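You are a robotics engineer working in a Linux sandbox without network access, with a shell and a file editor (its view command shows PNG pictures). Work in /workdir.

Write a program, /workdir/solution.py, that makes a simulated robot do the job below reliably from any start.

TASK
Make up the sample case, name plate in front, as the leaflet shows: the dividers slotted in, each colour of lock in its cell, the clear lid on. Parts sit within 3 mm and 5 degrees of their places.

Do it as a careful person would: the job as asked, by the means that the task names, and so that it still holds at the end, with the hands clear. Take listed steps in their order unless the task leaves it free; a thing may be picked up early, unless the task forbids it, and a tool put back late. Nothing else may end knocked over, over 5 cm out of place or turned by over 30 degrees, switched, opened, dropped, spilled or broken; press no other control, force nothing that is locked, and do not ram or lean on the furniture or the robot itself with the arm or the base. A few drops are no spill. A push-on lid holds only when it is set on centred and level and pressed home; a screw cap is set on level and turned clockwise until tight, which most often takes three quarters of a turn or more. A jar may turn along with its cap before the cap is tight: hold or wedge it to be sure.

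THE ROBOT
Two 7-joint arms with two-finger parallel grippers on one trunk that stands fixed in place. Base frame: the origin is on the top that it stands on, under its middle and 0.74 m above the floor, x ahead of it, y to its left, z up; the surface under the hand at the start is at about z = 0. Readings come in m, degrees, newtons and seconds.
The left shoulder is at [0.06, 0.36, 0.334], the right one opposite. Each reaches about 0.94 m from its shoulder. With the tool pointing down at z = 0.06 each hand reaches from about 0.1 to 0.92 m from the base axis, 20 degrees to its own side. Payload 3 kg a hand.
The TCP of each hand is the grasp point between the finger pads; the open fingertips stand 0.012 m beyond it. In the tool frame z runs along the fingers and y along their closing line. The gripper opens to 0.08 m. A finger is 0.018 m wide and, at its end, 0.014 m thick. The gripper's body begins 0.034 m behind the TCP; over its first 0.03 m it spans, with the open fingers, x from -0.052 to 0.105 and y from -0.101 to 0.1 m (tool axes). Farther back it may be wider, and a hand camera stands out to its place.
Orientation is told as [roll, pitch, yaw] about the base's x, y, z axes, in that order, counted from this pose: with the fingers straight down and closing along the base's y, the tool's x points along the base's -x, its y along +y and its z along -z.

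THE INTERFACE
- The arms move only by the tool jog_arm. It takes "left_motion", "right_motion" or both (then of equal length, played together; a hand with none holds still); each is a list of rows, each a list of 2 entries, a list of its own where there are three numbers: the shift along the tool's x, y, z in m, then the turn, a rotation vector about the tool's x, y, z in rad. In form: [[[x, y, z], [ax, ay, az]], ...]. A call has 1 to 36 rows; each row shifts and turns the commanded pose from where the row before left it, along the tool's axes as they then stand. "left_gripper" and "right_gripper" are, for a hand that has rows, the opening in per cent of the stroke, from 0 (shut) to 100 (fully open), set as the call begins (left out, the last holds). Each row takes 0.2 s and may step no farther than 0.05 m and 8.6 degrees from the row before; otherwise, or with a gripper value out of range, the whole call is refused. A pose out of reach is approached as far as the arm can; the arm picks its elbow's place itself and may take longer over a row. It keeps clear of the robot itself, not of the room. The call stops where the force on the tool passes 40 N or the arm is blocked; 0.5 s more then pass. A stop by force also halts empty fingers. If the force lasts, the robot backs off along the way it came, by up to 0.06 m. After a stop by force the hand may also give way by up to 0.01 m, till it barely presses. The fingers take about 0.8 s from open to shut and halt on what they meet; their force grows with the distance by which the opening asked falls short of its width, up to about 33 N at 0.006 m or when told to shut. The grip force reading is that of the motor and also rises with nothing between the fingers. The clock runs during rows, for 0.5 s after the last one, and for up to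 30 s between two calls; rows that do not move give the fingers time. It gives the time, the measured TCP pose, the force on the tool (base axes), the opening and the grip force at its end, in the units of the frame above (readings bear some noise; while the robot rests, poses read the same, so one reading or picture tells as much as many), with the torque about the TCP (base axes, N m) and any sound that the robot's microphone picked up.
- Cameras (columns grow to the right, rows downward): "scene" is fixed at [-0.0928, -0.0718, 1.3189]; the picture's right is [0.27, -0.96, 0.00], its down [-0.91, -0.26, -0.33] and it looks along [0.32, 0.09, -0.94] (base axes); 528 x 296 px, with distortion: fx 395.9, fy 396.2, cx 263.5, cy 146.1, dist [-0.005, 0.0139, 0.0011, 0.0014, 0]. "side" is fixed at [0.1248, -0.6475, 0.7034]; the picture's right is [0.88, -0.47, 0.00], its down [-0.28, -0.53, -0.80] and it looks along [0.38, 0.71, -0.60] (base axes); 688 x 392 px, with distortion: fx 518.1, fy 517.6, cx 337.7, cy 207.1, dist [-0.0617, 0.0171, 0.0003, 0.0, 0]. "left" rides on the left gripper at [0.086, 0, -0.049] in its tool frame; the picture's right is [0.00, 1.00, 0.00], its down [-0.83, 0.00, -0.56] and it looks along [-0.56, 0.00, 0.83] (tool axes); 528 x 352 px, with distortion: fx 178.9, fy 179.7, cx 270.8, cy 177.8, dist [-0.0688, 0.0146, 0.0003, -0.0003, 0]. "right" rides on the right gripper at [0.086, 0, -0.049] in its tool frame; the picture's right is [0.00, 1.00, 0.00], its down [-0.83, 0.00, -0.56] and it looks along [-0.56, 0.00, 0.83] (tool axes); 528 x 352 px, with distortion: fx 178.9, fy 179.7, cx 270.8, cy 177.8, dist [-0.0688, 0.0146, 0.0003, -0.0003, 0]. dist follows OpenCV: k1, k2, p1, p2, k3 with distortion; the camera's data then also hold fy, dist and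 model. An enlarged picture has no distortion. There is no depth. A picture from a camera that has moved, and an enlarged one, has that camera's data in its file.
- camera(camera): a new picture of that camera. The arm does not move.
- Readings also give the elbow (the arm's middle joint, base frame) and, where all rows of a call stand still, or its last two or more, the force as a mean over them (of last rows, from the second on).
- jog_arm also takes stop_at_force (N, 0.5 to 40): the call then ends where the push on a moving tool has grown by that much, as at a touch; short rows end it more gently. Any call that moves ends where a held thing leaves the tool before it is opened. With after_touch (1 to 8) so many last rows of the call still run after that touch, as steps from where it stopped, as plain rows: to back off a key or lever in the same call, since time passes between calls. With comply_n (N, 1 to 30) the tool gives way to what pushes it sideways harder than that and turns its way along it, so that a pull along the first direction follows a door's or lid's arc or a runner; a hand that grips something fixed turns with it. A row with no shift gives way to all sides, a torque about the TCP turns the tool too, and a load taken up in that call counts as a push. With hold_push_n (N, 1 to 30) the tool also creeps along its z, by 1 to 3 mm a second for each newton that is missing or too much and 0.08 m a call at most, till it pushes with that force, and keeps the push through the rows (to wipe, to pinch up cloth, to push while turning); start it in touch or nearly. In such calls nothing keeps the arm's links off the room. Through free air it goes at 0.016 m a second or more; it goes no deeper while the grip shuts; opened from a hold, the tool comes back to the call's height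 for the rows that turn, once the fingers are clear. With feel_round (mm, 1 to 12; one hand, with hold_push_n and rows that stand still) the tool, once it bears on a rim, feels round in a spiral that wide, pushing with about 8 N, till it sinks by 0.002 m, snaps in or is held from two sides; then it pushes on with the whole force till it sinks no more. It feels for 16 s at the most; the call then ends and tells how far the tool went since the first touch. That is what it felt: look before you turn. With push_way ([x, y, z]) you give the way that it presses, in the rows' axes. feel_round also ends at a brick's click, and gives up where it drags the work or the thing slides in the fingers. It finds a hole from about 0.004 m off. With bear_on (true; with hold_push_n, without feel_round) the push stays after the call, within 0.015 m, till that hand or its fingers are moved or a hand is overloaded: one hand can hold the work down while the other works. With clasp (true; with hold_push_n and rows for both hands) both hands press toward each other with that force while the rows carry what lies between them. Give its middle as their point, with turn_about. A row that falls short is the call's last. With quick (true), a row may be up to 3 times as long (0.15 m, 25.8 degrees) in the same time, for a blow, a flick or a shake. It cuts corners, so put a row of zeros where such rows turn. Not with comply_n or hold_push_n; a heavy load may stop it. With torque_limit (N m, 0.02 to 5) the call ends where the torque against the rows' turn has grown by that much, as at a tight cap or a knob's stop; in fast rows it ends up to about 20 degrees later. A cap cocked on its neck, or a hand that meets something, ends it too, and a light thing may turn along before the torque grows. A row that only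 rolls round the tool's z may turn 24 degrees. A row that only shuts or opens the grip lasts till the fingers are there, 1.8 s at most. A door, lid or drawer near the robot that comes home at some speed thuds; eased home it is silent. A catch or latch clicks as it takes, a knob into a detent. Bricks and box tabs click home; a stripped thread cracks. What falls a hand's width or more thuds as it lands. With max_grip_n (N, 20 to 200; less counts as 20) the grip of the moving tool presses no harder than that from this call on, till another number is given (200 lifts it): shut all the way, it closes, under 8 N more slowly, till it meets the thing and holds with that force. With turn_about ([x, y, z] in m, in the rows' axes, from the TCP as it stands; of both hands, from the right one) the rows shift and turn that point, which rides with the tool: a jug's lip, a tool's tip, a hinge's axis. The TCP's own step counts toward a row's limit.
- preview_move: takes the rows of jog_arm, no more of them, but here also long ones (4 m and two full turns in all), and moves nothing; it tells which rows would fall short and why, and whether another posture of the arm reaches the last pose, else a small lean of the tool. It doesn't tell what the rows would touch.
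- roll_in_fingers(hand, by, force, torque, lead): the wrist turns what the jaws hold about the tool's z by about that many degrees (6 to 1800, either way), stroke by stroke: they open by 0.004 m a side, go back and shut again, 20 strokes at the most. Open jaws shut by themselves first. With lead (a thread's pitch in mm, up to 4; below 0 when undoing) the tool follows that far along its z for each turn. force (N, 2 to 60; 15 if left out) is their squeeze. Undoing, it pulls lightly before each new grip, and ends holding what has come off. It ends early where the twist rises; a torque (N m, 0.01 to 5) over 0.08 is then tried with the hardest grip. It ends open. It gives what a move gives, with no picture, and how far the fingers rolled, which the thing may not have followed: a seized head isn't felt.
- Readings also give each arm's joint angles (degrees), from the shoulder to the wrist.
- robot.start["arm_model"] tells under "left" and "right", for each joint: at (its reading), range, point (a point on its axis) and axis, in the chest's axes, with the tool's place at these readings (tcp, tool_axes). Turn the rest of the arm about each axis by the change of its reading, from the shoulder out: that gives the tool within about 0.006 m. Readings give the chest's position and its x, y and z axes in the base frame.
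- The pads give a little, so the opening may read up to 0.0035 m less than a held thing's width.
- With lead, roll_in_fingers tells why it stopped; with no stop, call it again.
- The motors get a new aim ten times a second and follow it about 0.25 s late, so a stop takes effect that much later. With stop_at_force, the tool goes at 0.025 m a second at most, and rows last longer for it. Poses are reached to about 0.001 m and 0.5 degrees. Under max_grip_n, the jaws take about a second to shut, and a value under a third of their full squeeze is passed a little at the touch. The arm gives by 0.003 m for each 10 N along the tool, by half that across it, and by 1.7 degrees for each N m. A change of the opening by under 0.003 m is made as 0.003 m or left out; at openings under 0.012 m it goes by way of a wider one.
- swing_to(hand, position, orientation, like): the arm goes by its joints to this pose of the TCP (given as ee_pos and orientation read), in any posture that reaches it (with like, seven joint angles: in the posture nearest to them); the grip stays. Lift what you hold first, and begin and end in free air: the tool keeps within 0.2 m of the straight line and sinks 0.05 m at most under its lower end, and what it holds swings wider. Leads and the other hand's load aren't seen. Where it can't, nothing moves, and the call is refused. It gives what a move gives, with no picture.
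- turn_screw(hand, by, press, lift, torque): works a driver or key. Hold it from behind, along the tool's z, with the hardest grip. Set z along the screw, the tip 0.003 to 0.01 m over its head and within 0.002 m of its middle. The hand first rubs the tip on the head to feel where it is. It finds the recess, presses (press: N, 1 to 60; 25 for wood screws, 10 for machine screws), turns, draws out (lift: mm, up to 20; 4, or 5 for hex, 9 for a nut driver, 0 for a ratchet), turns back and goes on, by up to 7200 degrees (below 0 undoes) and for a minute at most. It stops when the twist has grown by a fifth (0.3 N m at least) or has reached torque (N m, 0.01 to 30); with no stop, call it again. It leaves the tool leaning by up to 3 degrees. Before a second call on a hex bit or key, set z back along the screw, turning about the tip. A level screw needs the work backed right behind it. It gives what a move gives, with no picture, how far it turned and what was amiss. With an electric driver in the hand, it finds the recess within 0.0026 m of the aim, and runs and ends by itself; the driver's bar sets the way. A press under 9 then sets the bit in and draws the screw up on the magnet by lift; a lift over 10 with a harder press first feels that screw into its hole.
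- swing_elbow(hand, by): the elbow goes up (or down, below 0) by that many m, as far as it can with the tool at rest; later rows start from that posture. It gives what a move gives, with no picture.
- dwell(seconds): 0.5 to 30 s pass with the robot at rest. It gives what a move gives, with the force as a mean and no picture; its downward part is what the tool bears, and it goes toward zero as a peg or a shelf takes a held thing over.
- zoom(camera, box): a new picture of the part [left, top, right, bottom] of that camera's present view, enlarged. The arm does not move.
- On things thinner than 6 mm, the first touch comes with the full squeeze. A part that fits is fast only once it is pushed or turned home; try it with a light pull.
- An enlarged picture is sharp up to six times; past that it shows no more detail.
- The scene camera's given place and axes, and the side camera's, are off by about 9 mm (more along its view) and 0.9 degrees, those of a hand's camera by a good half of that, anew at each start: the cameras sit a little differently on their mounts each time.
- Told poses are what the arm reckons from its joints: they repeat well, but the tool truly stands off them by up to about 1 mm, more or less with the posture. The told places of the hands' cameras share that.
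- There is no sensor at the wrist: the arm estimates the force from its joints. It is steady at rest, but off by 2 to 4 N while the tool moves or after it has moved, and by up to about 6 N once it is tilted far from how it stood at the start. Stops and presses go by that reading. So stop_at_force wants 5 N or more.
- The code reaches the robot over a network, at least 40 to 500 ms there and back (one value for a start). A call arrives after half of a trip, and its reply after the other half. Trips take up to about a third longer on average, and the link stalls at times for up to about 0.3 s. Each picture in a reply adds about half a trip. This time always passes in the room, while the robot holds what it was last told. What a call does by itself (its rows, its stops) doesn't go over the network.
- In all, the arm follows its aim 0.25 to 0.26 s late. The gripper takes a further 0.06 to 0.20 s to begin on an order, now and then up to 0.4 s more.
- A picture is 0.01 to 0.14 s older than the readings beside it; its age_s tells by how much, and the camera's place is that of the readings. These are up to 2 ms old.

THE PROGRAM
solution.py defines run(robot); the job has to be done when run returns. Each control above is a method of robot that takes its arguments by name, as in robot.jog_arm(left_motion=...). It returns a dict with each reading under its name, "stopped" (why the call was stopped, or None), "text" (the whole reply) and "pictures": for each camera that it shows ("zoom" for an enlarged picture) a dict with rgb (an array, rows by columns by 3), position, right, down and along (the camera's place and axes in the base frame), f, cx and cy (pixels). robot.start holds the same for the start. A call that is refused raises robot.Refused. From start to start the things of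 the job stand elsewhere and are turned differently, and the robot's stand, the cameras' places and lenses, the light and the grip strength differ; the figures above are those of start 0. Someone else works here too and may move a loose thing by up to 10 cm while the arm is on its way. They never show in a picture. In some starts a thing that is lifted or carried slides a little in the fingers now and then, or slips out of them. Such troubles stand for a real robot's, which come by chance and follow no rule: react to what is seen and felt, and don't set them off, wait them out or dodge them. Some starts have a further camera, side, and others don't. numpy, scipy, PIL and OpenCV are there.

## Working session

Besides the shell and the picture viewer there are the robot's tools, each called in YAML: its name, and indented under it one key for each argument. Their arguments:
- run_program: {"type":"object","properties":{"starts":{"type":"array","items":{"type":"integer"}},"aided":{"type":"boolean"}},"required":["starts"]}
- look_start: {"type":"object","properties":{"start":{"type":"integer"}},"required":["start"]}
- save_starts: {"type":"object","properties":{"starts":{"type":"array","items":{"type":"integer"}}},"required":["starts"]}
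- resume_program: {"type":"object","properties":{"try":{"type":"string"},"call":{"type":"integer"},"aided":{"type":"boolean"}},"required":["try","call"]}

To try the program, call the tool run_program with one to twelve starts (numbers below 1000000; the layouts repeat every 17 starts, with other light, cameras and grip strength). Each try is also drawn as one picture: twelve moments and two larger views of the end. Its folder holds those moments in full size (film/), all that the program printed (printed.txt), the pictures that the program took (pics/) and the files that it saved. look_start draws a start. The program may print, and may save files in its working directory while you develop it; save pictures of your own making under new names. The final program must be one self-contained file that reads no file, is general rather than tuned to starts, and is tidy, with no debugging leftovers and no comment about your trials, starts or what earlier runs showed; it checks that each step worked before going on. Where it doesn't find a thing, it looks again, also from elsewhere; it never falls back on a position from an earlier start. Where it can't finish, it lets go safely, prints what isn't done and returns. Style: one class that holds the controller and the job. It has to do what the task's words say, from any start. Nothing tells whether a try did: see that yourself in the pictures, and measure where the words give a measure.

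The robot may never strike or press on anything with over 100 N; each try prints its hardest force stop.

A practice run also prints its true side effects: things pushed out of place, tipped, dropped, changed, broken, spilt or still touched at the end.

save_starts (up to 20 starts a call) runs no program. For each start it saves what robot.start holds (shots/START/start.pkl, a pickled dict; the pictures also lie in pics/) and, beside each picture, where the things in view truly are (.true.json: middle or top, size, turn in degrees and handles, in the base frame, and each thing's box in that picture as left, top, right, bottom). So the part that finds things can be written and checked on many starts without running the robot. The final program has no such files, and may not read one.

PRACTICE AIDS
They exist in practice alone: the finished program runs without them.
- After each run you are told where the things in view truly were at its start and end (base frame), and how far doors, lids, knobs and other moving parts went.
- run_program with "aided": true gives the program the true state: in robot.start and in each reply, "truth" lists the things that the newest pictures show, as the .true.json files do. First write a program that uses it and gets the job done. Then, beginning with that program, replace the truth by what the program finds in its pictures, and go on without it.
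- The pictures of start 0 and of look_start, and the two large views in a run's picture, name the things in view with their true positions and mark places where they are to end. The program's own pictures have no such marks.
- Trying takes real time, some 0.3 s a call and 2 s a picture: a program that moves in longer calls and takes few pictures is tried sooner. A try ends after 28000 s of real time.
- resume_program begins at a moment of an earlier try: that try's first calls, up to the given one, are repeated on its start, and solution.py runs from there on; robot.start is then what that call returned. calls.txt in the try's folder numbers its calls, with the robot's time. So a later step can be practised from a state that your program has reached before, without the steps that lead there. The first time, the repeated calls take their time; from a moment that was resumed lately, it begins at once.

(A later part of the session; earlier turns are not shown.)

```bash
cd /workdir && cat -n src/job.py | sed -n 480,780p
```

```text
   480	        """Draws the rack away from the leaflets by its nearest divider."""
   481	        half, strip = max(dividers, key=lambda divider: self.leaflet_gap(divider[1]))
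   482	        hold, pull = frame(z=STRIP_TOP - 0.003), frame(*-distance * self.leaflet[:3, 0])
   483	        if self.leaflet_gap(strip @ hold) < 0.002:
   484	            raise RuntimeError("the rack stands too near the leaflet")
   485	        strip = self.choose([strip, strip @ frame(yaw=180)], lambda s: [s @ hold, pull @ s @ hold])
   486	        self.take_divider(half, strip, hold)
   487	        self.load.origin = None
   488	        self.move(pull @ self.aim[self.hand], 0.003, stop_at_force=14)
   489	        self.release(0.009)
   490	        self.rack = pull @ self.rack
   491	
   492	    def fetch_divider(self, half, goal):
   493	        """Lifts a divider from the rack; gives its pose in the hand and its way in the case."""
   494	        hold = frame(0.0775 - half, 0, STRIP_TOP - 0.002)
   495	        for _ in range(3):
   496	            dividers = self.search("divider", partial(self.see_rack, half), self.rack,
   497	                                   0.25, (0.1, 0.15))
   498	            strip = max((pose for size, pose in dividers if size == half), key=self.leaflet_gap)
   499	            ways = [(strip @ frame(yaw=a), goal @ frame(yaw=b)) for b in (0, 180) for a in (0, 180)]
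   500	            strip, way = self.choose(ways, lambda w: [w[0] @ hold, self.case @ w[1] @ hold])
   501	            room = self.leaflet_gap(strip @ hold)
   502	            if room > 0.005:
   503	                held = self.take_divider(half, strip, hold)
   504	                self.rise()
   505	                return held, way
   506	            self.draw_rack(dividers, 0.011 - room)
   507	        raise RuntimeError("the rack does not come clear of the leaflet")
   508	
   509	    def slot_divider(self, index):
   510	        half, goal = seat(index)
   511	        if index not in self.placed:
   512	            held, goal = self.fetch_divider(half, goal)
   513	            self.insert_divider(half, held, goal)
   514	            self.placed.add(index)
   515	        self.check_divider(index)
   516	
   517	    def insert_divider(self, half, held, goal):
   518	        for _ in range(4):
   519	            self.hover_at_case(level(goal @ inv(held), CRUISE))
   520	            view = self.look(patch(self.pose() @ frame(-0.05), (0.042, 0.01)))
   521	            seen, share = fit(view, divider_outline(half), view.hand @ held,
   522	                              [0.012, 0.001, 0, 0, 0, 0], pale(view), [0, 0, 0, 0.3, 0, 0.5])
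   523	            if share > 0.6:
   524	                held = level(inv(view.hand) @ seen, held[2, 3])
   525	            target = self.case @ goal @ inv(held)
   526	            self.move(raised(target, 0.035), 0.004, rest=1)
   527	            self.arrive(raised(target, 0.035))
   528	            if self.feel(raised(target, -0.002), 9.0) < 0.009:
   529	                self.release()
   530	                return
   531	            self.rise()
   532	        raise RuntimeError("the divider does not go into its slots")
   533	
   534	    def check_divider(self, index):
   535	        """Sees whether the divider sits on the floor, and presses down an end that does not."""
   536	        half, goal = seat(index)
   537	        for _ in range(4):
   538	            view = self.inspect(lambda: self.slanted_view((-45, 45, -135, 135), 0.03, 0.012))
   539	            view.screens += self.case_screens(range(index))
   540	            seen, share = fit(view, divider_outline(half), self.case @ goal,
   541	                              [0.002, 0, 0.014, 0, 5, 0], pale(view))
   542	            if share < 0.35:
   543	                self.placed.discard(index)
   544	                raise RuntimeError("the divider is not in its slots")
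   545	            heights = place(inv(self.case @ goal) @ seen, [(-half, 0, 0), (half, 0, 0)])[:, 2]
   546	            if heights.max() < 0.003:
   547	                return
   548	            top = frame((half - 0.025) * (2 * heights.argmax() - 1), 0, STRIP_TOP + FINGERTIP)
   549	            press = self.choose([self.case @ goal @ top @ frame(yaw=yaw) for yaw in (0, 180)])
   550	            self.travel(raised(press, 0.03), 0.0)
   551	            height = self.feel(raised(press, -0.003), 14.0, 0.002) - 0.003
   552	            self.rise()
   553	            if abs(height) < 0.0015:
   554	                return
   555	        raise RuntimeError("the divider does not go down")
   556	
   557	    # ------------------------------------------------------------ the locks
   558	
   559	    def room_for_grip(self, lock, things):
   560	        """What the fingers and the hand have to spare at a lock, for both ways round."""
   561	        return [min(gap(lock @ hold, hand_boxes(0.036), things),
   562	                    self.leaflet_gap(lock @ hold) - 0.005) for hold in lock_holds()]
   563	
   564	    def make_room(self, lock, things):
   565	        """Slides and turns a lock on the table to where the fingers get round it."""
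   566	        body = [[(LOCK_X[0], -0.013, -1), (-LOCK_X[0], 0.013, 1)]]
   567	        free = min(gap(lock, body, things), 0.003) - 0.0005
   568	        x, y, z = place(lock, (LOCK_MIDDLE, 0, LOCK_TOP))
   569	        shifts = [(0, 0)] + [frame(yaw=way)[:2, 0] * distance for way in range(0, 360, 30)
   570	                             for distance in (0.008, 0.016, 0.026, 0.04)]
   571	        manners = [(turn, frame(z=FINGERTIP)) for turn in range(-60, 61, 15)]
   572	        manners += [(0, frame(-0.005, pitch=-14) @ frame(0.008, 0, FINGERTIP))]
   573	        plans = []
   574	        for (dx, dy), (turn, hand) in itertools.product(shifts, manners):
   575	            touch, end = frame(x, y, z, -turn / 2) @ hand, frame(x + dx, y + dy, z, turn / 2) @ hand
   576	            if min(self.leaflet_gap(touch), self.leaflet_gap(end)) > 0.003:
   577	                goal = end @ inv(touch) @ lock
   578	                shoves = any(gap(p, body, things) < free for p in straight(lock, goal, 0.01)[::-2])
   579	                room = min(max(self.room_for_grip(goal, things)), 0.005)
   580	                effort = 0.03 * np.hypot(dx, dy) + 2e-5 * abs(turn) + 2e-4 * tilt_of(hand)
   581	                plans.append((room - effort - 0.01 * shoves, touch, end))
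   582	        if not plans:
   583	            raise RuntimeError("there is no room to take hold of the lock")
   584	        _, touch, end = max(plans, key=lambda plan: plan[0])
   585	        self.choose([touch], lambda _: [touch, end])
   586	        return end @ inv(touch) @ lock if self.slide(touch, end) else lock
   587	
   588	    def fetch_lock(self, colour, goal):
   589	        """Lifts the lock from the table; gives its pose in the hand."""
   590	        for tries_left in range(5, -1, -1):
   591	            view = self.search(f"{colour} lock", partial(self.see_lock, colour),
   592	                               frame(*self.locks[colour][:2, 3]) if colour in self.locks else None,
   593	                               0.22, (0.085, 0.12))
   594	            lock = self.locks[colour]
   595	            if norm((view.eye - lock)[:2, 3]) > 0.02 and tries_left:
   596	                continue
   597	            things = np.vstack([things_round(view, lock),
   598	                                place(self.case, rectangle(CASE, CASE_TOP)[:, :3])])
   599	            rooms = self.room_for_grip(lock, things)
   600	            if max(rooms) > 0 or not tries_left:
   601	                break
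   602	            self.locks[colour] = self.make_room(lock, things)
   603	        holds = [hold for hold, room in zip(lock_holds(), rooms) if room >= min(0, max(rooms))]
   604	        hold = self.choose(holds, lambda hold: [lock @ hold, self.case @ goal @ hold])
   605	        if self.leaflet_gap(lock @ hold) < 0:
   606	            raise RuntimeError("the lock lies too near the leaflet")
   607	        self.travel(level(lock @ hold, HOVER), 0.036)
   608	        seen, share = fit(self.look(patch(lock, (0.04, 0.03), 0.01)), lock_model, lock,
   609	                          on_table(0.004, 5))
   610	        if share < 0.42 or apart(seen, lock)[0] > 0.004:
   611	            raise RuntimeError("the lock is not where it was")
   612	        self.grasp(seen @ hold, 2 * LOCK_HALF_WIDTH.max(), patch(seen, (0.024, 0.014)))
   613	        x, _, z = (inv(self.pose()) @ seen)[:3, 3]
   614	        self.rise()
   615	        return frame(x, 0, z, yaw_of(hold))
   616	
   617	    def lay_lock(self, index):
   618	        colour, goal = PLAN[index], cell(index) @ frame(-0.0006)
   619	        if colour not in self.placed:
   620	            held = self.fetch_lock(colour, goal)
   621	            self.hover_at_case(level(goal @ inv(held), CRUISE))
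   622	            view = self.look(patch(self.pose() @ held, (0.04, 0.03), 0.01))
   623	            seen, share = fit(view, lock_model, view.hand @ held, [0.009, 0, 0, 0, 0, 0],
   624	                              loose=[0, 0.001, 0.002, 0, 4, 0])
   625	            if share > 0.6:
   626	                held[0, 3] = (inv(view.hand) @ seen)[0, 3]
   627	            rest = LEDGE if index % 4 in (1, 2) else CASE_TOP + 0.001
   628	            target = self.case @ level(goal @ inv(held), rest + FINGERTIP + 0.0005)
   629	            self.move(raised(target, 0.006), 0.005, rest=1)
   630	            self.arrive(raised(target, 0.006))
   631	            self.feel(target, step=0.002)
   632	            self.release(0.004)
   633	            self.placed.add(colour)
   634	        self.centre_lock(index)
   635	
   636	    def centre_lock(self, index):
   637	        """Nudges the lock until it lies flat and straight in the middle of its cell."""
   638	        felt_flat = False
   639	        for count in range(10):
   640	            self.top_view(cell(index), 0.21)
   641	            goal = self.case @ cell(index)
   642	            view = self.look(patch(goal, (0.04, 0.03), LOCK_TOP))
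   643	            middle = colour_in_cell(view, goal, PLAN[index])
   644	            if middle is None:
   645	                self.placed.discard(PLAN[index])
   646	                raise RuntimeError("the lock is not in its cell")
   647	            view.screens += self.case_screens(range(4))
   648	            lock, share = fit_lock_in_cell(view, goal)
   649	            flat = share > (0.45 if felt_flat else 0.72)
   650	            if flat and near(lock, goal, *((0.0014, 2) if count < 5 else (0.002, 3.2))):
   651	                return
   652	            felt_flat = flat and self.nudge(lock, goal) or self.tip_in(index, middle)
   653	        raise RuntimeError("the lock does not stay in the middle of its cell")
   654	
   655	    def nudge(self, lock, goal):
   656	        """Slides a lock by that slope of its back which faces away from the goal."""
   657	        ahead, aside, _ = place(inv(goal) @ lock, (LOCK_MIDDLE, 0, 0))
   658	        along = np.clip(LOCK_MIDDLE + 3 * (ahead - LOCK_MIDDLE), -0.007, 0.002)
   659	        spot = frame(along, -aside / 2, LOCK_TOP + FINGERTIP)
   660	        spot = self.choose([spot, spot @ frame(yaw=180)], lambda spot: [goal @ spot])
   661	        return self.slide(lock @ spot, goal @ spot)
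   662	
   663	    def tip_in(self, index, middle):
   664	        """Brushes a lock off the wall or divider that it leans on; tells whether it went down."""
   665	        lean = middle[:2] - [2 * LOCK_MIDDLE, 0]
   666	        side = np.sign(lean) * (abs(lean) == abs(lean).max())
   667	        inside_rim = abs(side) @ [0.0255, 0.0115]
   668	        over_rim = any(abs(cell(index)[:2, 3] + side * 0.05) > (0.056, 0.079))
   669	        high, low = (CASE_TOP + 0.001, CASE_TOP - 0.002) if over_rim else [LEDGE + 0.0015] * 2
   670	        path = [level(self.case @ cell(index) @ frame(*side * out), z + FINGERTIP) for out, z in (
   671	            (0.05, high), (inside_rim, high), (inside_rim - 0.002, low), (inside_rim - 0.012, low))]
   672	        turn = self.choose([frame(), frame(yaw=180)], lambda turn: [path[0] @ turn])
   673	        self.travel(raised(path[0] @ turn, 0.015), 0.0)
   674	        going = self.feel(path[0] @ turn) < 0.002
   675	        for pose in path[1:]:
   676	            going = going and self.move(pose @ turn, 0.002, stop_at_force=16)
   677	        self.rise()
   678	        press = self.case @ cell(index) @ frame(LOCK_MIDDLE, 0, LOCK_TOP + FINGERTIP) @ turn
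   679	        return self.slide(press, press)
   680	
   681	    def check_locks(self):
   682	        for index in range(len(PLAN)):
   683	            self.lay_lock(index)
   684	
   685	    # ------------------------------------------------------------ the lid
   686	
   687	    def close_lid(self):
   688	        lid = None if "lid" not in self.placed else self.lid_on_case()
   689	        if lid is None:
   690	            lid = self.search("lid", self.see_lid, self.lid)
   691	        for _ in range(3):
   692	            self.put_lid(lid)
   693	            lid = self.lid_on_case()
   694	            if lid is None:
   695	                raise RuntimeError("the lid is not on the case")
   696	            if near(lid, self.case @ frame(z=LEDGE), 0.0017, 2):
   697	                return
   698	        raise RuntimeError("the lid does not sit in the middle")
   699	
   700	    def lid_on_case(self):
   701	        view = self.top_view()
   702	        lid, share = fit_lid(view, self.case @ frame(z=LEDGE), on_table(0.01, 4))
   703	        return lid if share > 0.45 else None
   704	
   705	    def draw_lid(self, lid):
   706	        """Draws the lid a little toward the middle of the table, by a corner."""
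   707	        way = np.subtract(LOOKOUTS[2], lid[:2, 3])
   708	        touch = self.choose([frame(*corner, yaw) for yaw in range(-90, 181, 45) for corner in
   709	                             patch(lid, np.subtract(LID, 0.025), LID_TOP + FINGERTIP)])
   710	        self.slide(touch, frame(*0.02 * way / norm(way)) @ touch)
   711	
   712	    def put_lid(self, lid):
   713	        ways = [(frame(0, 0, KNOB_TOP - low, yaw, lean), frame(z=LEDGE, yaw=turn))
   714	                for lean, low in ((0, 0.005), (20, 0.003), (33, 0.002))
   715	                for yaw in (0, 180, 30, -30, 150, -150, 60, -60, 120, -120, 90, -90)
   716	                for turn in (0, 180)]
   717	        ways = [way for way in ways if self.leaflet_gap(lid @ way[0]) > 0.005] or ways
   718	        hold, goal = self.choose(ways, lambda way: [lid @ way[0], self.case @ way[1] @ way[0]])
   719	        if self.strain(self.hand, lid @ hold) > 0.008:
   720	            self.draw_lid(lid)
   721	            raise RuntimeError("the lid's knob was out of reach")
   722	        self.travel(raised(lid @ hold, 0.045), 0.04)
   723	        seen, share = fit_lid(self.look(patch(lid, np.add(LID, 0.01))), lid, on_table(0.005, 2))
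   724	        if share < 0.35 or apart(seen, lid)[0] > 0.005:
   725	            raise RuntimeError("the lid is not where it was")
   726	        self.grasp(seen @ hold, 0.022, patch(seen, LID), CRUISE + 0.025)
   727	        held = inv(self.pose()) @ seen
   728	        self.rise()
   729	        for _ in range(3):
   730	            self.hover_at_case(level(goal @ inv(held), self.cruise()))
   731	            view = self.look(patch(self.pose() @ held, np.add(LID, 0.01)))
   732	            seen, share = best_of(fit_lid(view, view.hand @ frame(pitch=pitch) @ held,
   733	                                          [0.005, 0.003, 0.004, 0, 0, 4], [0, 0, 0, 3, 3, 0])
   734	                                  for pitch in range(-24, 25, 4))
   735	            if share > 0.48:
   736	                held = inv(view.hand) @ seen
   737	            target = self.case @ goal @ inv(held)
   738	            self.move(raised(target, 0.011), 0.005, rest=1)
   739	            self.arrive(raised(target, 0.011))
   740	            if self.feel(raised(target, -0.003), 10.0, 0.002) < 0.006:
   741	                self.release(0.012)
   742	                self.placed.add("lid")
   743	                return
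   744	            self.rise()
   745	        raise RuntimeError("the lid does not go down onto the case")
   746	
   747	    # ------------------------------------------------------------ the job
   748	
   749	    def attempt(self, name, step, *arguments):
   750	        for _ in range(8):
   751	            try:
   752	                if self.leaflet is not None:
   753	                    self.set_case()
   754	                step(*arguments)
   755	                return True
   756	            except (RuntimeError, self.robot.Refused) as trouble:
   757	                print(f"{name}: {trouble}")
   758	                self.let_go()
   759	        return False
   760	
   761	    def run(self):
   762	        steps = [(f"set up the {hand} camera", self.calibrate_hand, hand)
   763	                 for hand in ("left", "right")]
   764	        steps += [("look over the table", self.survey)]
   765	        steps += [(f"slot in divider {index + 1}", self.slot_divider, index) for index in range(4)]
   766	        steps += [(f"lay in the {colour} lock", self.lay_lock, index)
   767	                  for index, colour in enumerate(PLAN)]
   768	        steps += [("check the locks", self.check_locks), ("put the lid on", self.close_lid)]
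   769	        while steps and self.attempt(*steps[0]):
   770	            steps.pop(0)
   771	        self.park()
   772	        print("Not done: " + ", ".join(step[0] for step in steps) if steps else "The case is made up.")
   773	
   774	
   775	def run(robot):
   776	    SampleCaseJob(robot).run()
```

```bash
cd /workdir && cat src/find.py && cat src/dev.py src/exp.py ed.py
```

```text
# ---------------------------------------------------------------- finding things
# A shade tells for each pixel, from 0 to 1, how much it looks like some material.

def wood(view):
    hue, saturation, _ = hsv(view.rgb)
    return ramp(abs(wrap(hue - 28)), 30, 20) * ramp(saturation, 0.1, 0.3)


def brass(view):
    hue, saturation, _ = hsv(view.rgb)
    return ramp(hue, 30, 35) * ramp(hue, 70, 62) * ramp(saturation, 0.1, 0.4)


def pale(view):
    return np.log(view.rgb.min(2) + 0.15)


def dye(view, colour):
    hue, saturation, value = hsv(view.rgb)
    if colour == "black":
        return ramp(value, 0.7, 0.5) * ramp(saturation, 0.3, 0.2)
    if colour == "white":
        size = int(pixels_per_mm(view, level(view.hand)) * 36) + 1
        ground = cv2.morphologyEx(value, cv2.MORPH_OPEN, np.ones((size, size)))
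        return ramp(value / np.maximum(ground, 0.85), 1.1, 1.3) * ramp(saturation, 0.2, 0.12)
    depth = (0.45, 0.7) if colour == "orange" else (0.12, 0.28)
    return ramp(abs(wrap(hue - HUES[colour])), 14, 8) * ramp(saturation * value, *depth)


def plan_view(view, image, around, reach, z, cell):
    """The image as seen from above at the height z, and the place of each of its pixels."""
    steps = np.arange(-round(reach / cell), round(reach / cell) + 1) * cell
    x, y = np.meshgrid(around[0] + steps, around[1] + steps, indexing="ij")
    points = np.dstack([x, y, 0 * x + z])
    seen = in_sight(view, points.reshape(-1, 3)).reshape(x.shape)
    return sample(image, project(view, points), 0) * seen, points


def scan(view, shade, z, pattern, yaws, cell=0.002, area=None):
    """Scores and poses of the best matches of a pattern of rectangles (sign, x, half sizes)."""
    around, reach = area or view.area
    radius = max(np.hypot(abs(x) + a, b) for _, x, a, b in pattern)
    plan, points = plan_view(view, shade, around, reach + radius, z, cell)
    grid = plan_view(view, shade, (0, 0), radius, 0, cell)[1]
    scores = []
    for yaw in yaws:
        u, v, _ = np.moveaxis(place(frame(yaw=-yaw), grid), -1, 0)
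        kernel = 0 * u
        for sign, x, a, b in pattern:
            cover = ramp(np.minimum(a - abs(u - x), b - abs(v)), -cell / 2, cell / 2)
            kernel += cover * (sign - kernel)
        kernel /= np.where(kernel > 0, kernel[kernel > 0].sum(), -kernel[kernel < 0].sum())
        scores.append(cv2.filter2D(plan, -1, np.float32(kernel)))
    turns = np.asarray(yaws)[np.argmax(scores, 0)]
    scores = np.max(scores, 0) * (abs(points[..., :2] - around[:2]).max(2) <= reach)
    matches = []
    while len(matches) < 8 and scores.max() > 0.2:
        best = np.unravel_index(scores.argmax(), scores.shape)
        matches.append((scores[best], frame(*points[best][:2], yaw=turns[best])))
        scores[norm(points - points[best], axis=2) < 0.7 * radius] = 0
    return matches


def fit_case(view, pose, spread, loose=0):
    """The case's pose, and how well wood ends at the worse of its two pairs of sides."""
    shade = wood(view)
    pose = fit(view, case_outline, pose, spread, shade, loose)[0]
    pose = fit(view, case_model, pose, [0.002, 0.002, 0.004, 0, 0, 0], loose=spread + loose)[0]
    _, pixels, normals, motion = drawn(view, case_outline, pose)
    if len(pixels) < 12:
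        return pose, 0.0
    step = normals * max(2.5, 2 * pixels_per_mm(view, pose))
    inside, outside = sample(shade, np.array([pixels + step, pixels - step]))
    weights = np.einsum("ni,nik->nk", normals, motion)[:, :2] ** 2 + 1e-9
    weights /= weights.sum(1, keepdims=True)
    return pose, min((inside > 0.05 + 1.5 * outside) @ weights / np.maximum(weights.sum(0), 15))


def fit_lid(view, pose, spread, loose=0):
    pose = sweep(view, lid_model, pose, spread, brass(view))
    yellowness = view.rgb[..., 1] - view.rgb[..., 2]
    return fit(view, lid_model, pose, np.zeros(6), yellowness, np.add(spread, loose))


def fit_lock_in_cell(view, cell):
    return best_of(fit(view, lock_model, cell @ frame(yaw=yaw), on_table(0.008, 10))
                   for yaw in (0, -18, 18))


def colour_in_cell(view, cell, colour):
    """The middle, in the cell's frame, of a broad patch of that colour; None without one."""
    red, _, blue = cv2.split(cv2.blur(view.rgb, (5, 5)))
    shade = dye(view, colour) if colour in HUES else np.float32(blue > 0.92 * red)
    plan, points = plan_view(view, shade, cell[:2, 3], 0.05, FLOOR + LOCK_TOP, 0.001)
    points = place(inv(cell), points)
    inside = (abs(points[..., :2]) < (0.036, 0.026)).all(2)
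    depth = cv2.distanceTransform(np.uint8((plan > 0.3) & inside), cv2.DIST_L2, 3)
    return points[depth > 0.7 * depth.max()].mean(0) if depth.max() > 5.5 else None


def fit_divider(view, half, pose, spread, loose=0):
    return fit(view, divider_top(half), pose, spread, pale(view), loose)


def best_of(fits):
    return max(fits, key=lambda found: found[1], default=(None, 0.0))


def find_case(view, height):
    pattern = [(-1, 0, 0.086, 0.114), (1, 0, *CASE), (0.2, 0, 0.052, 0.080)]
    matches = [match for yaws in (range(-45, 45, 3), range(45, 135, 3))
               for match in scan(view, wood(view), 0.025, pattern, yaws, 0.003)[:2]]
    return best_of(fit_case(view, pose, on_table(0.025, 8, height)) for _, pose in matches)


def find_lid(view):
    pattern = [(sign, 0, LID[0] + out, LID[1] + out)
               for sign, out in ((-1, 0.006), (1, 0.001), (-1, -0.005), (0, -0.01))]
    matches = scan(view, brass(view), LID_TOP, pattern, np.arange(-90, 90, 2))
    return best_of(fit_lid(view, pose, on_table(0.006, 3)) for _, pose in matches[:2])


def rack_slot(rack, x):
    return rack @ frame(x, 0, RACK_TOP, 90)


def find_rack(view):
    """The rack with the dividers in it (half length and pose), and how well these fit."""
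    pattern = [(-1, 0, 0.070, 0.056), (1, 0, *RACK)]
    fits = []
    for _, rack in scan(view, wood(view), RACK_TOP, pattern, range(-90, 90, 3))[:3]:
        dividers, shares = [], [0.0]
        for x in RACK_SLOTS:
            for half in (LONG, SHORT):
                pose, share = fit_divider(view, half, rack_slot(rack, x), [0.02, 0.01, 0, 0, 0, 8])
                if share > 0.8:
                    dividers.append((half, pose))
                    shares.append(share)
                    break
        fits.append(((rack, dividers), sum(shares)))
    return best_of(fits)


def find_lock(view, colour):
    """The pose and the merit of what looks most like the lock of that colour."""
    pattern = [(-1, 0, 0.031, 0.022), (1, -0.0055, 0.018, 0.011), (1, -0.004, 0.013, 0.014),
               (1, 0.017, 0.0065, 0.0068)]
    shade, fits = dye(view, colour), []
    for score, pose in scan(view, shade, 0.01, pattern, range(0, 360, 10))[:5]:
        guesses = [fit(view, lock_model, pose @ turn, on_table(0.006, 14), shade)[0]
                   for turn in (frame(), frame(-0.006, yaw=180))]
        pose, share = best_of(fit(view, lock_model, guess, on_table(0.002, 6)) for guess in guesses)
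        fits.append((pose, share * min(1.0, score / 0.55)))
    return best_of(fits)


def find_leaflet(*views):
    """The foot of the leaning leaflets: the nearest long, thin, dark line across the table."""
    pattern = [(-1, 0, 0.014, 0.16), (0, 0.004, 0.007, 0.16), (1, 0, 0.0015, 0.16)]
    matches = []
    for view in views:
        _, saturation, value = hsv(view.rgb)
        line = cv2.morphologyEx(np.log(value + 0.1), cv2.MORPH_BLACKHAT, np.ones((5, 5)))
        plain = cv2.erode(ramp(saturation, 0.25, 0.15) * ramp(value, 0.4, 0.5), np.ones((7, 7)))
        matches += scan(view, ramp(line, 0.01, 0.06) * plain, 0, pattern,
                        np.arange(-12, 12.1, 0.75), area=(view.eye[:2, 3] + [0.2, 0], 0.22))
    best = max([score for score, _ in matches], default=0)
    return min([pose for score, pose in matches if score > max(0.35, 0.75 * best)],
               key=lambda pose: pose[0, 3], default=None)


def plate_seen(view, case):
    """How much brass shows in the middle of the wall that the pose takes for the front."""
    if place(inv(case), view.eye[:3, 3])[0] > -CASE[0] - 0.01:
        return 0.0
    y, z = np.meshgrid(np.linspace(-0.018, 0.018, 19), np.linspace(0.008, 0.03, 12))
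    pixels = project(view, place(case, np.dstack([0 * y - CASE[0] - 0.001, y, z])))
    return float(sample(brass(view), pixels, 0).mean())


def things_round(view, lock):
    """Points on whatever stands near a lock, from a picture taken straight above it."""
    _, saturation, value = hsv(view.rgb)
    taken = (saturation > 0.3) | (value < 0.5) | (dye(view, "white") > 0.6)
    plan, points = plan_view(view, np.float32(taken), lock[:2, 3], 0.085, 0.009, 0.001)
    x, y, _ = np.moveaxis(place(inv(lock), points), -1, 0)
    taken = np.uint8((plan > 0.5) & ((abs(x) > 0.027) | (abs(y) > 0.0175)))
    taken = cv2.morphologyEx(taken, cv2.MORPH_OPEN, np.ones((3, 3)))
    border = taken > cv2.erode(taken, np.ones((3, 3)))
    return np.vstack([points[border][::2], points[::6, ::6][taken[::6, ::6] > 0]]) + [0, 0, 0.006]



# ---- development hooks (not part of the final program)
import pickle as _pk, sys as _sys, traceback as _tb
_L = open("dev.txt", "w"); _V = []; _T = {}; _J = []
np.set_printoptions(precision=1, suppress=True, linewidth=200)
def _log(*a): print(f"[{len(_V)-1} t{_J[0].state['clock']:.0f}]", *a, file=_L, flush=True)
def _dif(a, b):
    d = inv(a) @ b; return np.r_[d[:3, 3] * 1000, Rotation.from_matrix(d[:3, :3]).as_rotvec(degrees=True)]
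def _who():
    f = _sys._getframe(2); n = []
    while f:
        if 'self' in f.f_locals and isinstance(f.f_locals['self'], SampleCaseJob) and not f.f_code.co_name.startswith(('<', '_')): n.append(f.f_code.co_name)
        f = f.f_back
    return '<'.join(n[:3])
class _R:
    def __init__(s, r): s.r = r; s.truth = None
    def __getattr__(s, k): return getattr(s.r, k)
    def zoom(s, **k):
        o = s.r.zoom(**k); s.truth = o.get('truth'); s.raw = o['pictures']['zoom']['rgb']; return o
    def jog_arm(s, **k):
        o = s.r.jog_arm(**k)
        if o['stopped']: _log('STOP', _who(), o['stopped'][:110], o[_J[0].hand + '_ee_pos'], o[_J[0].hand + '_contact_force'], o[_J[0].hand + '_opening'])
        for key in o:
            if 'sound' in key and o[key]: _log('SOUND', o[key])
        return o
def _wrap(name, after):
    f = getattr(SampleCaseJob, name)
    def _g(self, *a, **k):
        r = f(self, *a, **k); after(self, r, *a); return r
    setattr(SampleCaseJob, name, _g)
def _look(self, v, *a):
    d = dict(vars(v)); rgb = d.pop('rgb'); d['gain'] = rgb.mean((0, 1), dtype=float) / np.mean(self.robot.raw, (0, 1)); d.update(tag=_who(), side=self.hand, truth=self.robot.truth, case=self.case, screens=list(v.screens), fits=[]); _V.append(d)
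    _pk.dump(_V, open('views.pkl', 'wb'))
_wrap('look', _look)
_wrap('feel', lambda s, r, *a: _log('feel', _who(), f'{r*1000:.1f}', _dif(a[0], s.pose()), s.state[s.hand + '_contact_force']))
_wrap('grasp', lambda s, r, *a: _log('grasp', s.hand, _dif(a[0], s.pose()), s.opening(), s.state[s.hand + '_joint angles']))
_wrap('slide', lambda s, r, *a: _log('slide', _dif(a[0], a[1])))
_wrap('calibrate', lambda s, r, *a: _log('mount', s.hand, _dif(CAMERA, s.mount[s.hand]), _dif(frame(), s.case)))
_wrap('attempt', lambda s, r, *a: _log('STEP', a[0], r))
_wrap('let_go', lambda s, r, *a: _log('TROUBLE', str(_sys.exc_info()[1])[:60], s.hand, (_dif(frame(), s.balked[-1][1]), _dif(s.balked[-1][1], s.pose()), s.state[s.hand + '_joint angles']) if 'hand' in str(_sys.exc_info()[1]) else ''))
_fit = fit
def fit(view, model, pose, spread, shade=None, loose=0):
    p, q = _fit(view, model, pose, spread, shade, loose); w = _who()
    if not w.startswith(('see_', 'centre_lock')) and model is not case_outline:
        e = ''; key = {case_model: 'sample case', lid_model: 'case lid', lock_model: 'sample lock'}.get(model, 'g divider|t divider')
        c = place(p, (0, 0, {case_model: .019, lid_model: .0115, lock_model: .009}.get(model, .012)))
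        T = [t for t in _V[-1]['truth'] or [] if any(k in t['name'] for k in key.split('|'))]
        if T:
            t = min(T, key=lambda t: norm(t['centre'] - c)); e = f"err {(c - t['centre']) * 1000} {wrap(yaw_of(p) - t['yaw'], 90):.1f} tilt {t['tilt']}"
        _log('fit', w, key[-7:], _dif(pose, p), f'{q:.2f}', e); _V[-1]['fits'].append((key, pose, p, q, drawn(view, model, p)[1]))
    return p, q
_flic = fit_lock_in_cell
def fit_lock_in_cell(view, cell):
    p, q = _flic(view, cell); c = place(p, (0, 0, .009)); e = ''; T = [t for t in _V[-1]['truth'] or [] if 'sample lock' in t['name']]
    if T: t = min(T, key=lambda t: norm(t['centre'] - c)); e = f"{t['name'][:3]} err {(c - t['centre']) * 1000} {wrap(yaw_of(p) - t['yaw'] - 90):.1f} tilt {t['tilt']}"
    _log('cell', _dif(cell, p)[[0, 1, 5]], f'{q:.2f}', e); _V[-1]['fits'].append(('sample lock', cell, p, q, drawn(view, lock_model, p)[1])); return p, q
def _finder(name, show):
    f = globals()[name]
    def g(*a, **k):
        r = f(*a, **k); _log(name, show(r, *a)); return r
    globals()[name] = g
_xy = lambda p: None if p is None else _dif(frame(), p)[[0, 1, 5]]
_finder('find_case', lambda r, *a: f'{_xy(r[0])} {r[1]:.2f}'); _finder('find_lid', lambda r, *a: f'{_xy(r[0])} {r[1]:.2f}')
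_finder('find_rack', lambda r, *a: f'{r[0] and _xy(r[0][0])} {r[1]:.2f}'); _finder('find_leaflet', lambda r, *a: _xy(r))
_finder('find_lock', lambda r, *a: f'{a[1]} {_xy(r[0])} {r[1]:.2f}'); _finder('colour_in_cell', lambda r, *a: r is not None and r[:2] * 1000); _finder('solve_mount', lambda r, *a: round(r[2], 2))
def run(robot):
    j = SampleCaseJob(_R(robot)); _J.append(j)
    if '_ONLY' in globals():
        import re as _re
        if 'left' not in robot.start.get('pictures', {}): j.robot.start = dict(robot.start, pictures={h: robot.camera(camera=h)['pictures'][h] for h in SIDE})
        j.state.update(robot.dwell(seconds=.5)); j.aim = {h: j.pose(h) for h in SIDE}
        _a = j.attempt; j.placed |= _DONE; j.attempt = lambda n, *a: _a(n, *a) if _re.search('camera|table|' + _ONLY, n) else True
    try: j.run()
    finally: _pk.dump(_V, open('views.pkl', 'wb'))
    if j.robot.truth:
        T = j.robot.truth; c = [t for t in T if t['name'] == 'sample case']
        if c:
            C = frame(*c[0]['centre'][:2], 0, c[0]['yaw'] + 90) @ frame(.0005); o = []
            for t in T:
                p = inv(C) @ frame(*t['centre'], t['yaw'] + 90); n = t['name']
                if 'sample lock' in n: G = [cell(PLAN.index(n.split()[0])) @ frame(z=.009)]
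                elif n.endswith('divider'): G = [seat(k)[1] @ frame(z=.012, yaw=90) for k in range(4)]
                elif 'case lid' in n: G = [frame(z=LEDGE + .0115)]
                else: continue
                d = min((_dif(g, p if 'lock' in n else facing_like(p, g)) for g in G), key=norm); o.append((n[:3], round(norm(d[:3]), 1), round(abs(d[5])), t['tilt'], round(d[0], 1), round(d[1], 1)))
            print(len(o), 'worst mm', max(k[1] for k in o), 'deg', max(k[2] for k in o), 'tilt', max(k[3] for k in o)); _log('END', [tuple(map(str, k)) for k in o])

def run(robot):
    np.set_printoptions(precision=1, suppress=True, linewidth=200)
    j = SampleCaseJob(robot); j.hand='right'
    j.state.update(robot.dwell(seconds=.5)); j.aim = {h: j.pose(h) for h in SIDE}
    def rep(t): print(t,j.state['clock'],j.pose()[:3,3]*1000,j.state[j.hand+'_joint angles'],j.state['stopped'])
    j.unwind(); rep('unwound'); j.white['right']=1; j.use('left'); rep('left'); j.use('right'); rep('right')
    for lean,yaw in ((33,6),(20,6),(0,6),(0,150),(0,-24),(20,-24),(33,-24),(0,66)):
        try:
            j.travel(frame(.122,.178,.26,-24,34.25)@frame(*-CAMERA[:3,3]),slack=.035); rep('look')
            j.travel(frame(.122,.178,.066,yaw,lean),.04); j.travel(frame(.122,.178,.021,yaw,lean),.04); rep(f'ok {lean} {yaw}')
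        except RuntimeError as e: rep(f'NO {lean} {yaw}')
        j.unwind()
def rep(f,*pairs):
    p='/workdir/src/'+f+'.py';s=open(p).read()
    for a,b in zip(pairs[::2],pairs[1::2]):
        assert s.count(a)==1,(s.count(a),a)
        s=s.replace(a,b)
    open(p,'w').write(s)
def fn(f,name,text):
    """replace the def called name (function or method) by text"""
    import re
    p='/workdir/src/'+f+'.py';s=open(p).read()
    m=re.search(r'^( *)def '+name+r'\(',s,re.M);ind=len(m.group(1));L=s[m.start():].split('\n');n=1
    while n<len(L) and (not L[n].strip() or len(L[n])-len(L[n].lstrip())>ind): n+=1
    while not L[n-1].strip(): n-=1
    rest='\n'.join(L[n:])
    open(p,'w').write(s[:m.start()]+(text.strip('\n')+'\n'+rest if text else rest.lstrip('\n')))
```

```bash
cd /workdir && cat src/vision.py
```

```text
# ---------------------------------------------------------------- pictures

def project(view, points):
    local = place(inv(view.eye), points)
    return local[..., :2] / np.maximum(local[..., 2:], 1e-3) * view.f + view.centre


def sample(image, pixels, outside=None):
    border = cv2.BORDER_REPLICATE if outside is None else cv2.BORDER_CONSTANT
    return cv2.remap(image, pixels.astype(np.float32), None, cv2.INTER_LINEAR,
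                     borderMode=border, borderValue=outside or 0)


def ramp(value, zero, one):
    return np.clip((value - zero) / (one - zero), 0, 1).astype(np.float32)


def table_colour(rgb):
    """The colour of the grey table, which fills much of a wide picture."""
    pixels = cv2.blur(rgb, (5, 5))[::3, ::3].reshape(-1, 3)
    colour = np.median(pixels, 0)
    for limit in (0.25, 0.12, 0.06):
        shade = pixels / colour
        tint = np.ptp(shade, axis=1) / (shade.max(1) + 1e-3) + (shade.max(1) < 0.5)
        colour = np.median(pixels[tint <= max(limit, np.quantile(tint, 0.1))], 0)
    return colour


def hsv(rgb):
    return cv2.split(cv2.cvtColor(cv2.GaussianBlur(rgb, (0, 0), 0.8), cv2.COLOR_RGB2HSV))


def hidden(points, eye, boxes):
    """Which points the boxes (lowest and highest corner) hide from the eye."""
    boxes = np.asarray(boxes, float)
    ray = (eye - points + 1e-12)[:, None]
    a = (boxes[:, 0] + 2e-4 - points[:, None]) / ray
    b = (boxes[:, 1] - 2e-4 - points[:, None]) / ray
    enter, leave = np.minimum(a, b).max(2), np.maximum(a, b).min(2)
    return ((enter < leave) & (leave > 0) & (enter < 1)).any(1)


def hand_boxes(opening):
    """The fingertips, the fingers above them and the gripper's body."""
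    boxes = [[(-0.026, -0.102, 0.036), (0.052, 0.102, 0.13)]]
    for x, inner, outer, low, high in ((0.0095, 0, 0.0147, -FINGERTIP, 0.007),
                                       (0.0105, 0.008, 0.022, 0.007, 0.016),
                                       (0.011, 0.012, 0.036, 0.016, 0.036)):
        for side in (1, -1):
            y = sorted(side * (opening / 2 + np.array([inner, outer])))
            boxes.append([(-x, y[0], low), (x, y[1], high)])
    return np.array(boxes)


def in_sight(view, points):
    """Which points lie in the picture and behind none of the view's screens."""
    pixels = project(view, points)
    seen = ((pixels > 3) & (pixels < np.array(view.rgb.shape[1::-1]) - 4)).all(1)
    for pose, boxes in view.screens:
        seen &= ~hidden(place(inv(pose), points), place(inv(pose), view.eye[:3, 3]), boxes)
    return seen


# ---------------------------------------------------------------- edge models
# A model gives, for an eye in the thing's frame, rows of a point and the edge's way there.

def stroke(corners, gap=0.005, closed=False):
    corners = np.asarray(corners, float)
    ends = np.roll(corners, -1, 0)
    rows = []
    for a, b in zip(corners, ends if closed else ends[:-1]):
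        count = max(1, round(norm(b - a) / gap))
        shares = (np.arange(count)[:, None] + 0.5) / count
        rows.append(np.c_[a + shares * (b - a), np.tile((b - a) / norm(b - a), (count, 1))])
    return np.vstack(rows)


def rectangle(half, z, gap=0.005):
    x, y = half
    return stroke([(x, -y, z), (x, y, z), (-x, y, z), (-x, -y, z)], gap, True)


def circle(x, radius, z, count):
    turn = np.linspace(0, 2 * np.pi, count, endpoint=False)
    cos, sin = np.cos(turn), np.sin(turn)
    return np.c_[x + radius * cos, radius * sin, 0 * turn + z, -sin, cos, 0 * turn]


def reverse(rows):
    return rows * [1, 1, 1, -1, -1, -1]


def case_walls():
    (x, y), boxes = CASE, []
    for (a, b), top in ((RIM, CASE_TOP), (LINING, LEDGE)):
        boxes += [[(-x, -y, 0), (x, -b, top)], [(-x, b, 0), (x, y, top)],
                  [(-x, -y, 0), (-a, y, top)], [(a, -y, 0), (x, y, top)]]
    return boxes


def case_outline(eye):
    corners = itertools.product((-CASE[0], CASE[0]), (-CASE[1], CASE[1]), (0, CASE_TOP))
    return outline(np.array(list(corners)), eye, 0.005)


def case_model(eye):
    rows = np.vstack([rectangle(CASE, CASE_TOP, 0.005), rectangle(RIM, CASE_TOP, 0.008),
                      rectangle(LINING, LEDGE, 0.008), rectangle(CASE, 0.0005, 0.008)])
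    return rows[~hidden(rows[:, :3], eye, case_walls())]


def lid_model(eye):
    """Both borders of the brass frame."""
    inner = reverse(rectangle(np.subtract(LID, LID_FRAME), LID_TOP))
    return np.vstack([rectangle(LID, LID_TOP), inner])


def divider_top(half):
    """The bright upper face of a divider, but for a border that a narrow side face blurs."""
    cuts = [k * SLOT_PITCH + side for k in (-1, 0, 1) for side in (-0.0033, 0.0033)]
    ends = [-half] + (cuts if half == LONG else []) + [half]
    rows, z = [], STRIP_TOP
    for a, b in zip(ends[::2], ends[1::2]):
        rows += [stroke([(a, -STRIP, z), (b, -STRIP, z)], 0.003),
                 stroke([(b, STRIP, z), (a, STRIP, z)], 0.003),
                 stroke([(b, -0.0005, z), (b, 0.0005, z)], 0.0002 if b == half else 0.001),
                 stroke([(a, 0.0005, z), (a, -0.0005, z)], 0.0002 if a == -half else 0.001)]
    rows = np.vstack(rows)

    def model(eye):
        slant = np.cross(eye - rows[:, :3], rows[:, 3:])[:, 2] / (eye[2] - z)
        return rows[(slant < 0.008) | (slant > 0.15) | (rows[:, 3] == 0)]

    return model


def divider_outline(half):
    corners = np.array(list(itertools.product((-half, half), (-STRIP, STRIP), (0, STRIP_TOP))))
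    return lambda eye: outline(corners, eye, 0.001)


def outline(corners, eye, gap):
    """The outline of a convex body."""
    ahead = (corners.mean(0) - eye) / norm(corners.mean(0) - eye)
    across = np.linalg.svd(ahead[None])[2][1]
    flat = (corners - eye) @ np.c_[across, np.cross(across, ahead)]
    flat /= ((corners - eye) @ ahead)[:, None]
    flat *= norm(corners.mean(0) - eye)
    order = cv2.convexHull((flat * 1000).astype(np.float32), returnPoints=False)[:, 0]
    order = np.r_[order, order[0]]
    run = np.r_[0, np.cumsum(norm(np.diff(flat[order], axis=0), axis=1))]
    at = np.arange(gap / 2, run[-1], gap)
    ways = np.diff(corners[order], axis=0)[np.searchsorted(run, at) - 1]
    points = [np.interp(at, run, column) for column in corners[order].T]
    return np.c_[np.transpose(points), ways / norm(ways, axis=1)[:, None]]


def lock_body(points):
    """Below 1 for points inside the lock's rounded body."""
    x, y, z = np.moveaxis(points, -1, 0)
    width = np.interp(x, LOCK_X, LOCK_HALF_WIDTH, 1e-6, 1e-6)
    height = np.interp(x, LOCK_X, LOCK_HALF_HEIGHT, 1e-6, 1e-6)
    return abs(y / width) ** 3.5 + abs((z - 0.009) / height) ** 3.5


def lock_corners():
    """Corners of the lock's body and of its plunger."""
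    turn = np.linspace(0, 2 * np.pi, 28, endpoint=False)[:, None]
    up = np.sign(np.sin(turn)) * abs(np.sin(turn)) ** (2 / 3.5)
    out = np.sign(np.cos(turn)) * (1 - abs(up) ** 3.5) ** (1 / 3.5)
    body = np.dstack([LOCK_X + 0 * turn, LOCK_HALF_WIDTH * out, 0.009 + LOCK_HALF_HEIGHT * up])
    plunger = [(x, side * y, 0.009 + 0.0052 * z) for side in (1, -1) for z in (-1, 1)
               for x, y in ((0.01, 0.0068), (0.021, 0.0068), (0.023, 0.0055), (0.0237, 0.001))]
    return body.reshape(-1, 3), np.array(plunger)


def lock_model(eye):
    """The outlines of the lock's body and plunger, the plunger's window and the cord hole."""
    body, plunger = lock_corners()
    rim = outline(body, eye, 0.0012)
    rim = rim[~hidden(rim[:, :3] * 2 - eye, eye, [[plunger.min(0), plunger.max(0)]])]
    window = reverse(rectangle((0.0025, 0.0044), 0.0142, 0.002)) + [0.0175, 0, 0, 0, 0, 0]
    nose = np.vstack([outline(plunger, eye, 0.0012), window])
    rays = (eye - nose[:, :3]) / norm(eye - nose[:, :3], axis=1)[:, None]
    passed = nose[:, None, :3] + rays[:, None] * np.linspace(-0.04, 0.04, 81)[:, None]
    hole = reverse(circle(0.003, 0.0045, 0.018, 20))
    return np.vstack([rim, nose[lock_body(passed).min(1) > 1], hole])


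# ---------------------------------------------------------------- fitting models to pictures
# A change of pose is a shift along and a turn about the thing's own x, y and z.

def changed(pose, change):
    step = np.eye(4)
    step[:3, :3] = Rotation.from_rotvec(change[3:], degrees=True).as_matrix()
    step[:3, 3] = change[:3]
    return pose @ step


def drawn(view, model, pose):
    """The model's points in sight, their pixels, normals and motion per change of pose."""
    rows = model(place(inv(pose), view.eye[:3, 3]))
    rows = rows[in_sight(view, place(pose, rows[:, :3]))]
    points = rows[:, :3]
    pixels = project(view, place(pose, points))
    ways = project(view, place(pose, points + 1e-4 * rows[:, 3:])) - pixels
    normals = np.c_[ways[:, 1], -ways[:, 0]] / (norm(ways, axis=1)[:, None] + 1e-12)
    motion = [(project(view, place(changed(pose, change), points)) - pixels) / change.sum()
              for change in np.diag([1e-5] * 3 + [1e-2] * 3)]
    return points, pixels, normals, np.stack(motion, -1)


def pixels_per_mm(view, pose):
    return view.f / max(place(inv(view.eye), pose[:3, 3])[2], 0.03) / 1000


def nearest_edges(view, pixels, normals, reach, shade=None):
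    """How far along each normal the picture has an edge, and whether it has one.

    With a shade (a picture of one channel), only edges at which that rises count.
    """
    steps = np.arange(-reach - 3, reach + 3.01, 0.5)
    lines = pixels[:, None] + steps[:, None] * normals[:, None]
    along = normals[:, None, ::-1] * [1, -1]
    image = view.rgb if shade is None else shade
    profile = np.mean([sample(image, lines + k * along) for k in range(-2, 3)], 0)
    slope = 2 * gaussian_filter1d(profile, 1.6, axis=1, order=1)
    if shade is None:
        slope = np.sqrt((slope ** 2).mean(2)) / (profile.mean((1, 2))[:, None] + 0.15)
    peak = (slope == maximum_filter1d(slope, 3, axis=1)) & (abs(steps) <= reach) & (slope > 0.012)
    merit = peak * np.minimum(slope, 0.15) * np.exp(-(steps / reach) ** 2)
    row, best = np.arange(len(pixels)), np.clip(merit.argmax(1), 1, len(steps) - 2)
    a, b, c = (slope[row, best + k] for k in (-1, 0, 1))
    between = np.clip(0.25 * (a - c) / (a - 2 * b + c - 1e-9), -0.5, 0.5)
    return steps[best] + between, merit.max(1) > 0


def sweep(view, model, pose, spread, shade=None):
    """The pose within the spread at which the model lies best on the picture's edges."""
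    _, pixels, normals, motion = drawn(view, model, pose)
    if len(pixels) < 12:
        return pose
    blur = max(0.8, 0.45 * pixels_per_mm(view, pose))
    image = cv2.GaussianBlur(np.log(view.rgb + 0.15) if shade is None else shade, (0, 0), blur)
    gx, gy = (cv2.Sobel(image, -1, k, 1 - k, ksize=1) * blur for k in (1, 0))
    nx, ny = normals.T
    if shade is None:
        field = np.dstack([(gx * gx).mean(2), (gx * gy).mean(2), (gy * gy).mean(2)])
        weights = np.float32(np.c_[nx * nx, 2 * nx * ny, ny * ny])
    else:
        field, weights = np.dstack([gx, gy]), np.float32(normals)
    speeds = np.quantile(abs(np.einsum("ni,nik->nk", normals, motion)), 0.97, axis=0)
    counts = np.asarray(spread) * speeds / (1.8 * blur)
    while np.prod(2 * np.round(counts) + 1) > 60000:
        counts *= 0.95
    axes = [np.linspace(-s, s, 2 * n + 1) if n else [0] for s, n in zip(spread, map(round, counts))]
    changes = np.array(list(itertools.product(*axes)), np.float32)
    scores = []
    for part in np.array_split(changes, len(changes) // 4000 + 1):
        moved = np.float32(pixels) + np.tensordot(part, np.float32(motion), (1, 2))
        slope = np.maximum(np.einsum("cni,ni->cn", sample(field, moved, 0), weights), 0)
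        slope = np.sqrt(slope) if shade is None else slope
        scores.append((slope / (slope + 0.12)).mean(1))
    return changed(pose, changes[np.concatenate(scores).argmax()].astype(float))


def fit(view, model, pose, spread, shade=None, loose=0):
    """The model's pose in the picture, and the share of its edges found there.

    The pose is sought within the spread; loose adds freedom for the fine fit alone.
    """
    pose = sweep(view, model, pose, spread, shade)
    scale = pixels_per_mm(view, pose)
    stiffness = 1 / (np.add(spread, loose) + 1e-7) ** 2
    close, total, share = max(0.7 if shade is None else 1.1, 0.35 * scale), np.zeros(6), 0.0
    for reach in (1.5, 1.5, 1.2, 1.0, 0.8, 0.8, 0.8):
        _, pixels, normals, motion = drawn(view, model, pose)
        if len(pixels) < 12:
            return pose, 0.0
        offsets, found = nearest_edges(view, pixels, normals, max(2.0, reach * scale), shade)
        slopes = np.einsum("ni,nik->nk", normals, motion)
        change = np.zeros(6)
        for _ in range(4):
            weights = found / (close ** 2 / 2 + (offsets - slopes @ change) ** 2)
            change = np.linalg.solve(slopes.T * weights @ slopes + np.diag(stiffness),
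                                     slopes.T * weights @ offsets - stiffness * total)
        pose, total = changed(pose, change), total + change
        share = np.mean(found & (abs(offsets - slopes @ change) < close))
    return pose, share


def on_table(shift, turn, height=0.0):
    """The spread of a thing that stays level."""
    return np.array([shift, shift, height, 0, 0, turn])


def solve_mount(views, poses):
    """The camera's mount and the case's pose that explain all views, and the worst misfit."""
    marks = np.array([(x * CASE[0], y * CASE[1], CASE_TOP) for x in (1, -1) for y in (1, -1)])
    seen = [project(view, place(pose, marks)) for view, pose in zip(views, poses)]

    def unpack(values):
        return (changed(CAMERA, values[:6] * ([0.001] * 3 + [1] * 3)),
                level(poses[0]) @ frame(*values[6:8] / 1000, yaw=values[8]))

    def misfit(values):
        mount, case = unpack(values)
        tried = [SimpleNamespace(eye=v.hand @ mount, f=v.f, centre=v.centre) for v in views]
        errors = [project(v, place(case, marks)) - pixels for v, pixels in zip(tried, seen)]
        return np.r_[np.ravel(errors), values[:6] * ([0.02] * 3 + [1.0] * 3)]

    result = least_squares(misfit, np.zeros(9))
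    return *unpack(result.x), abs(result.fun[:-6]).max()
```

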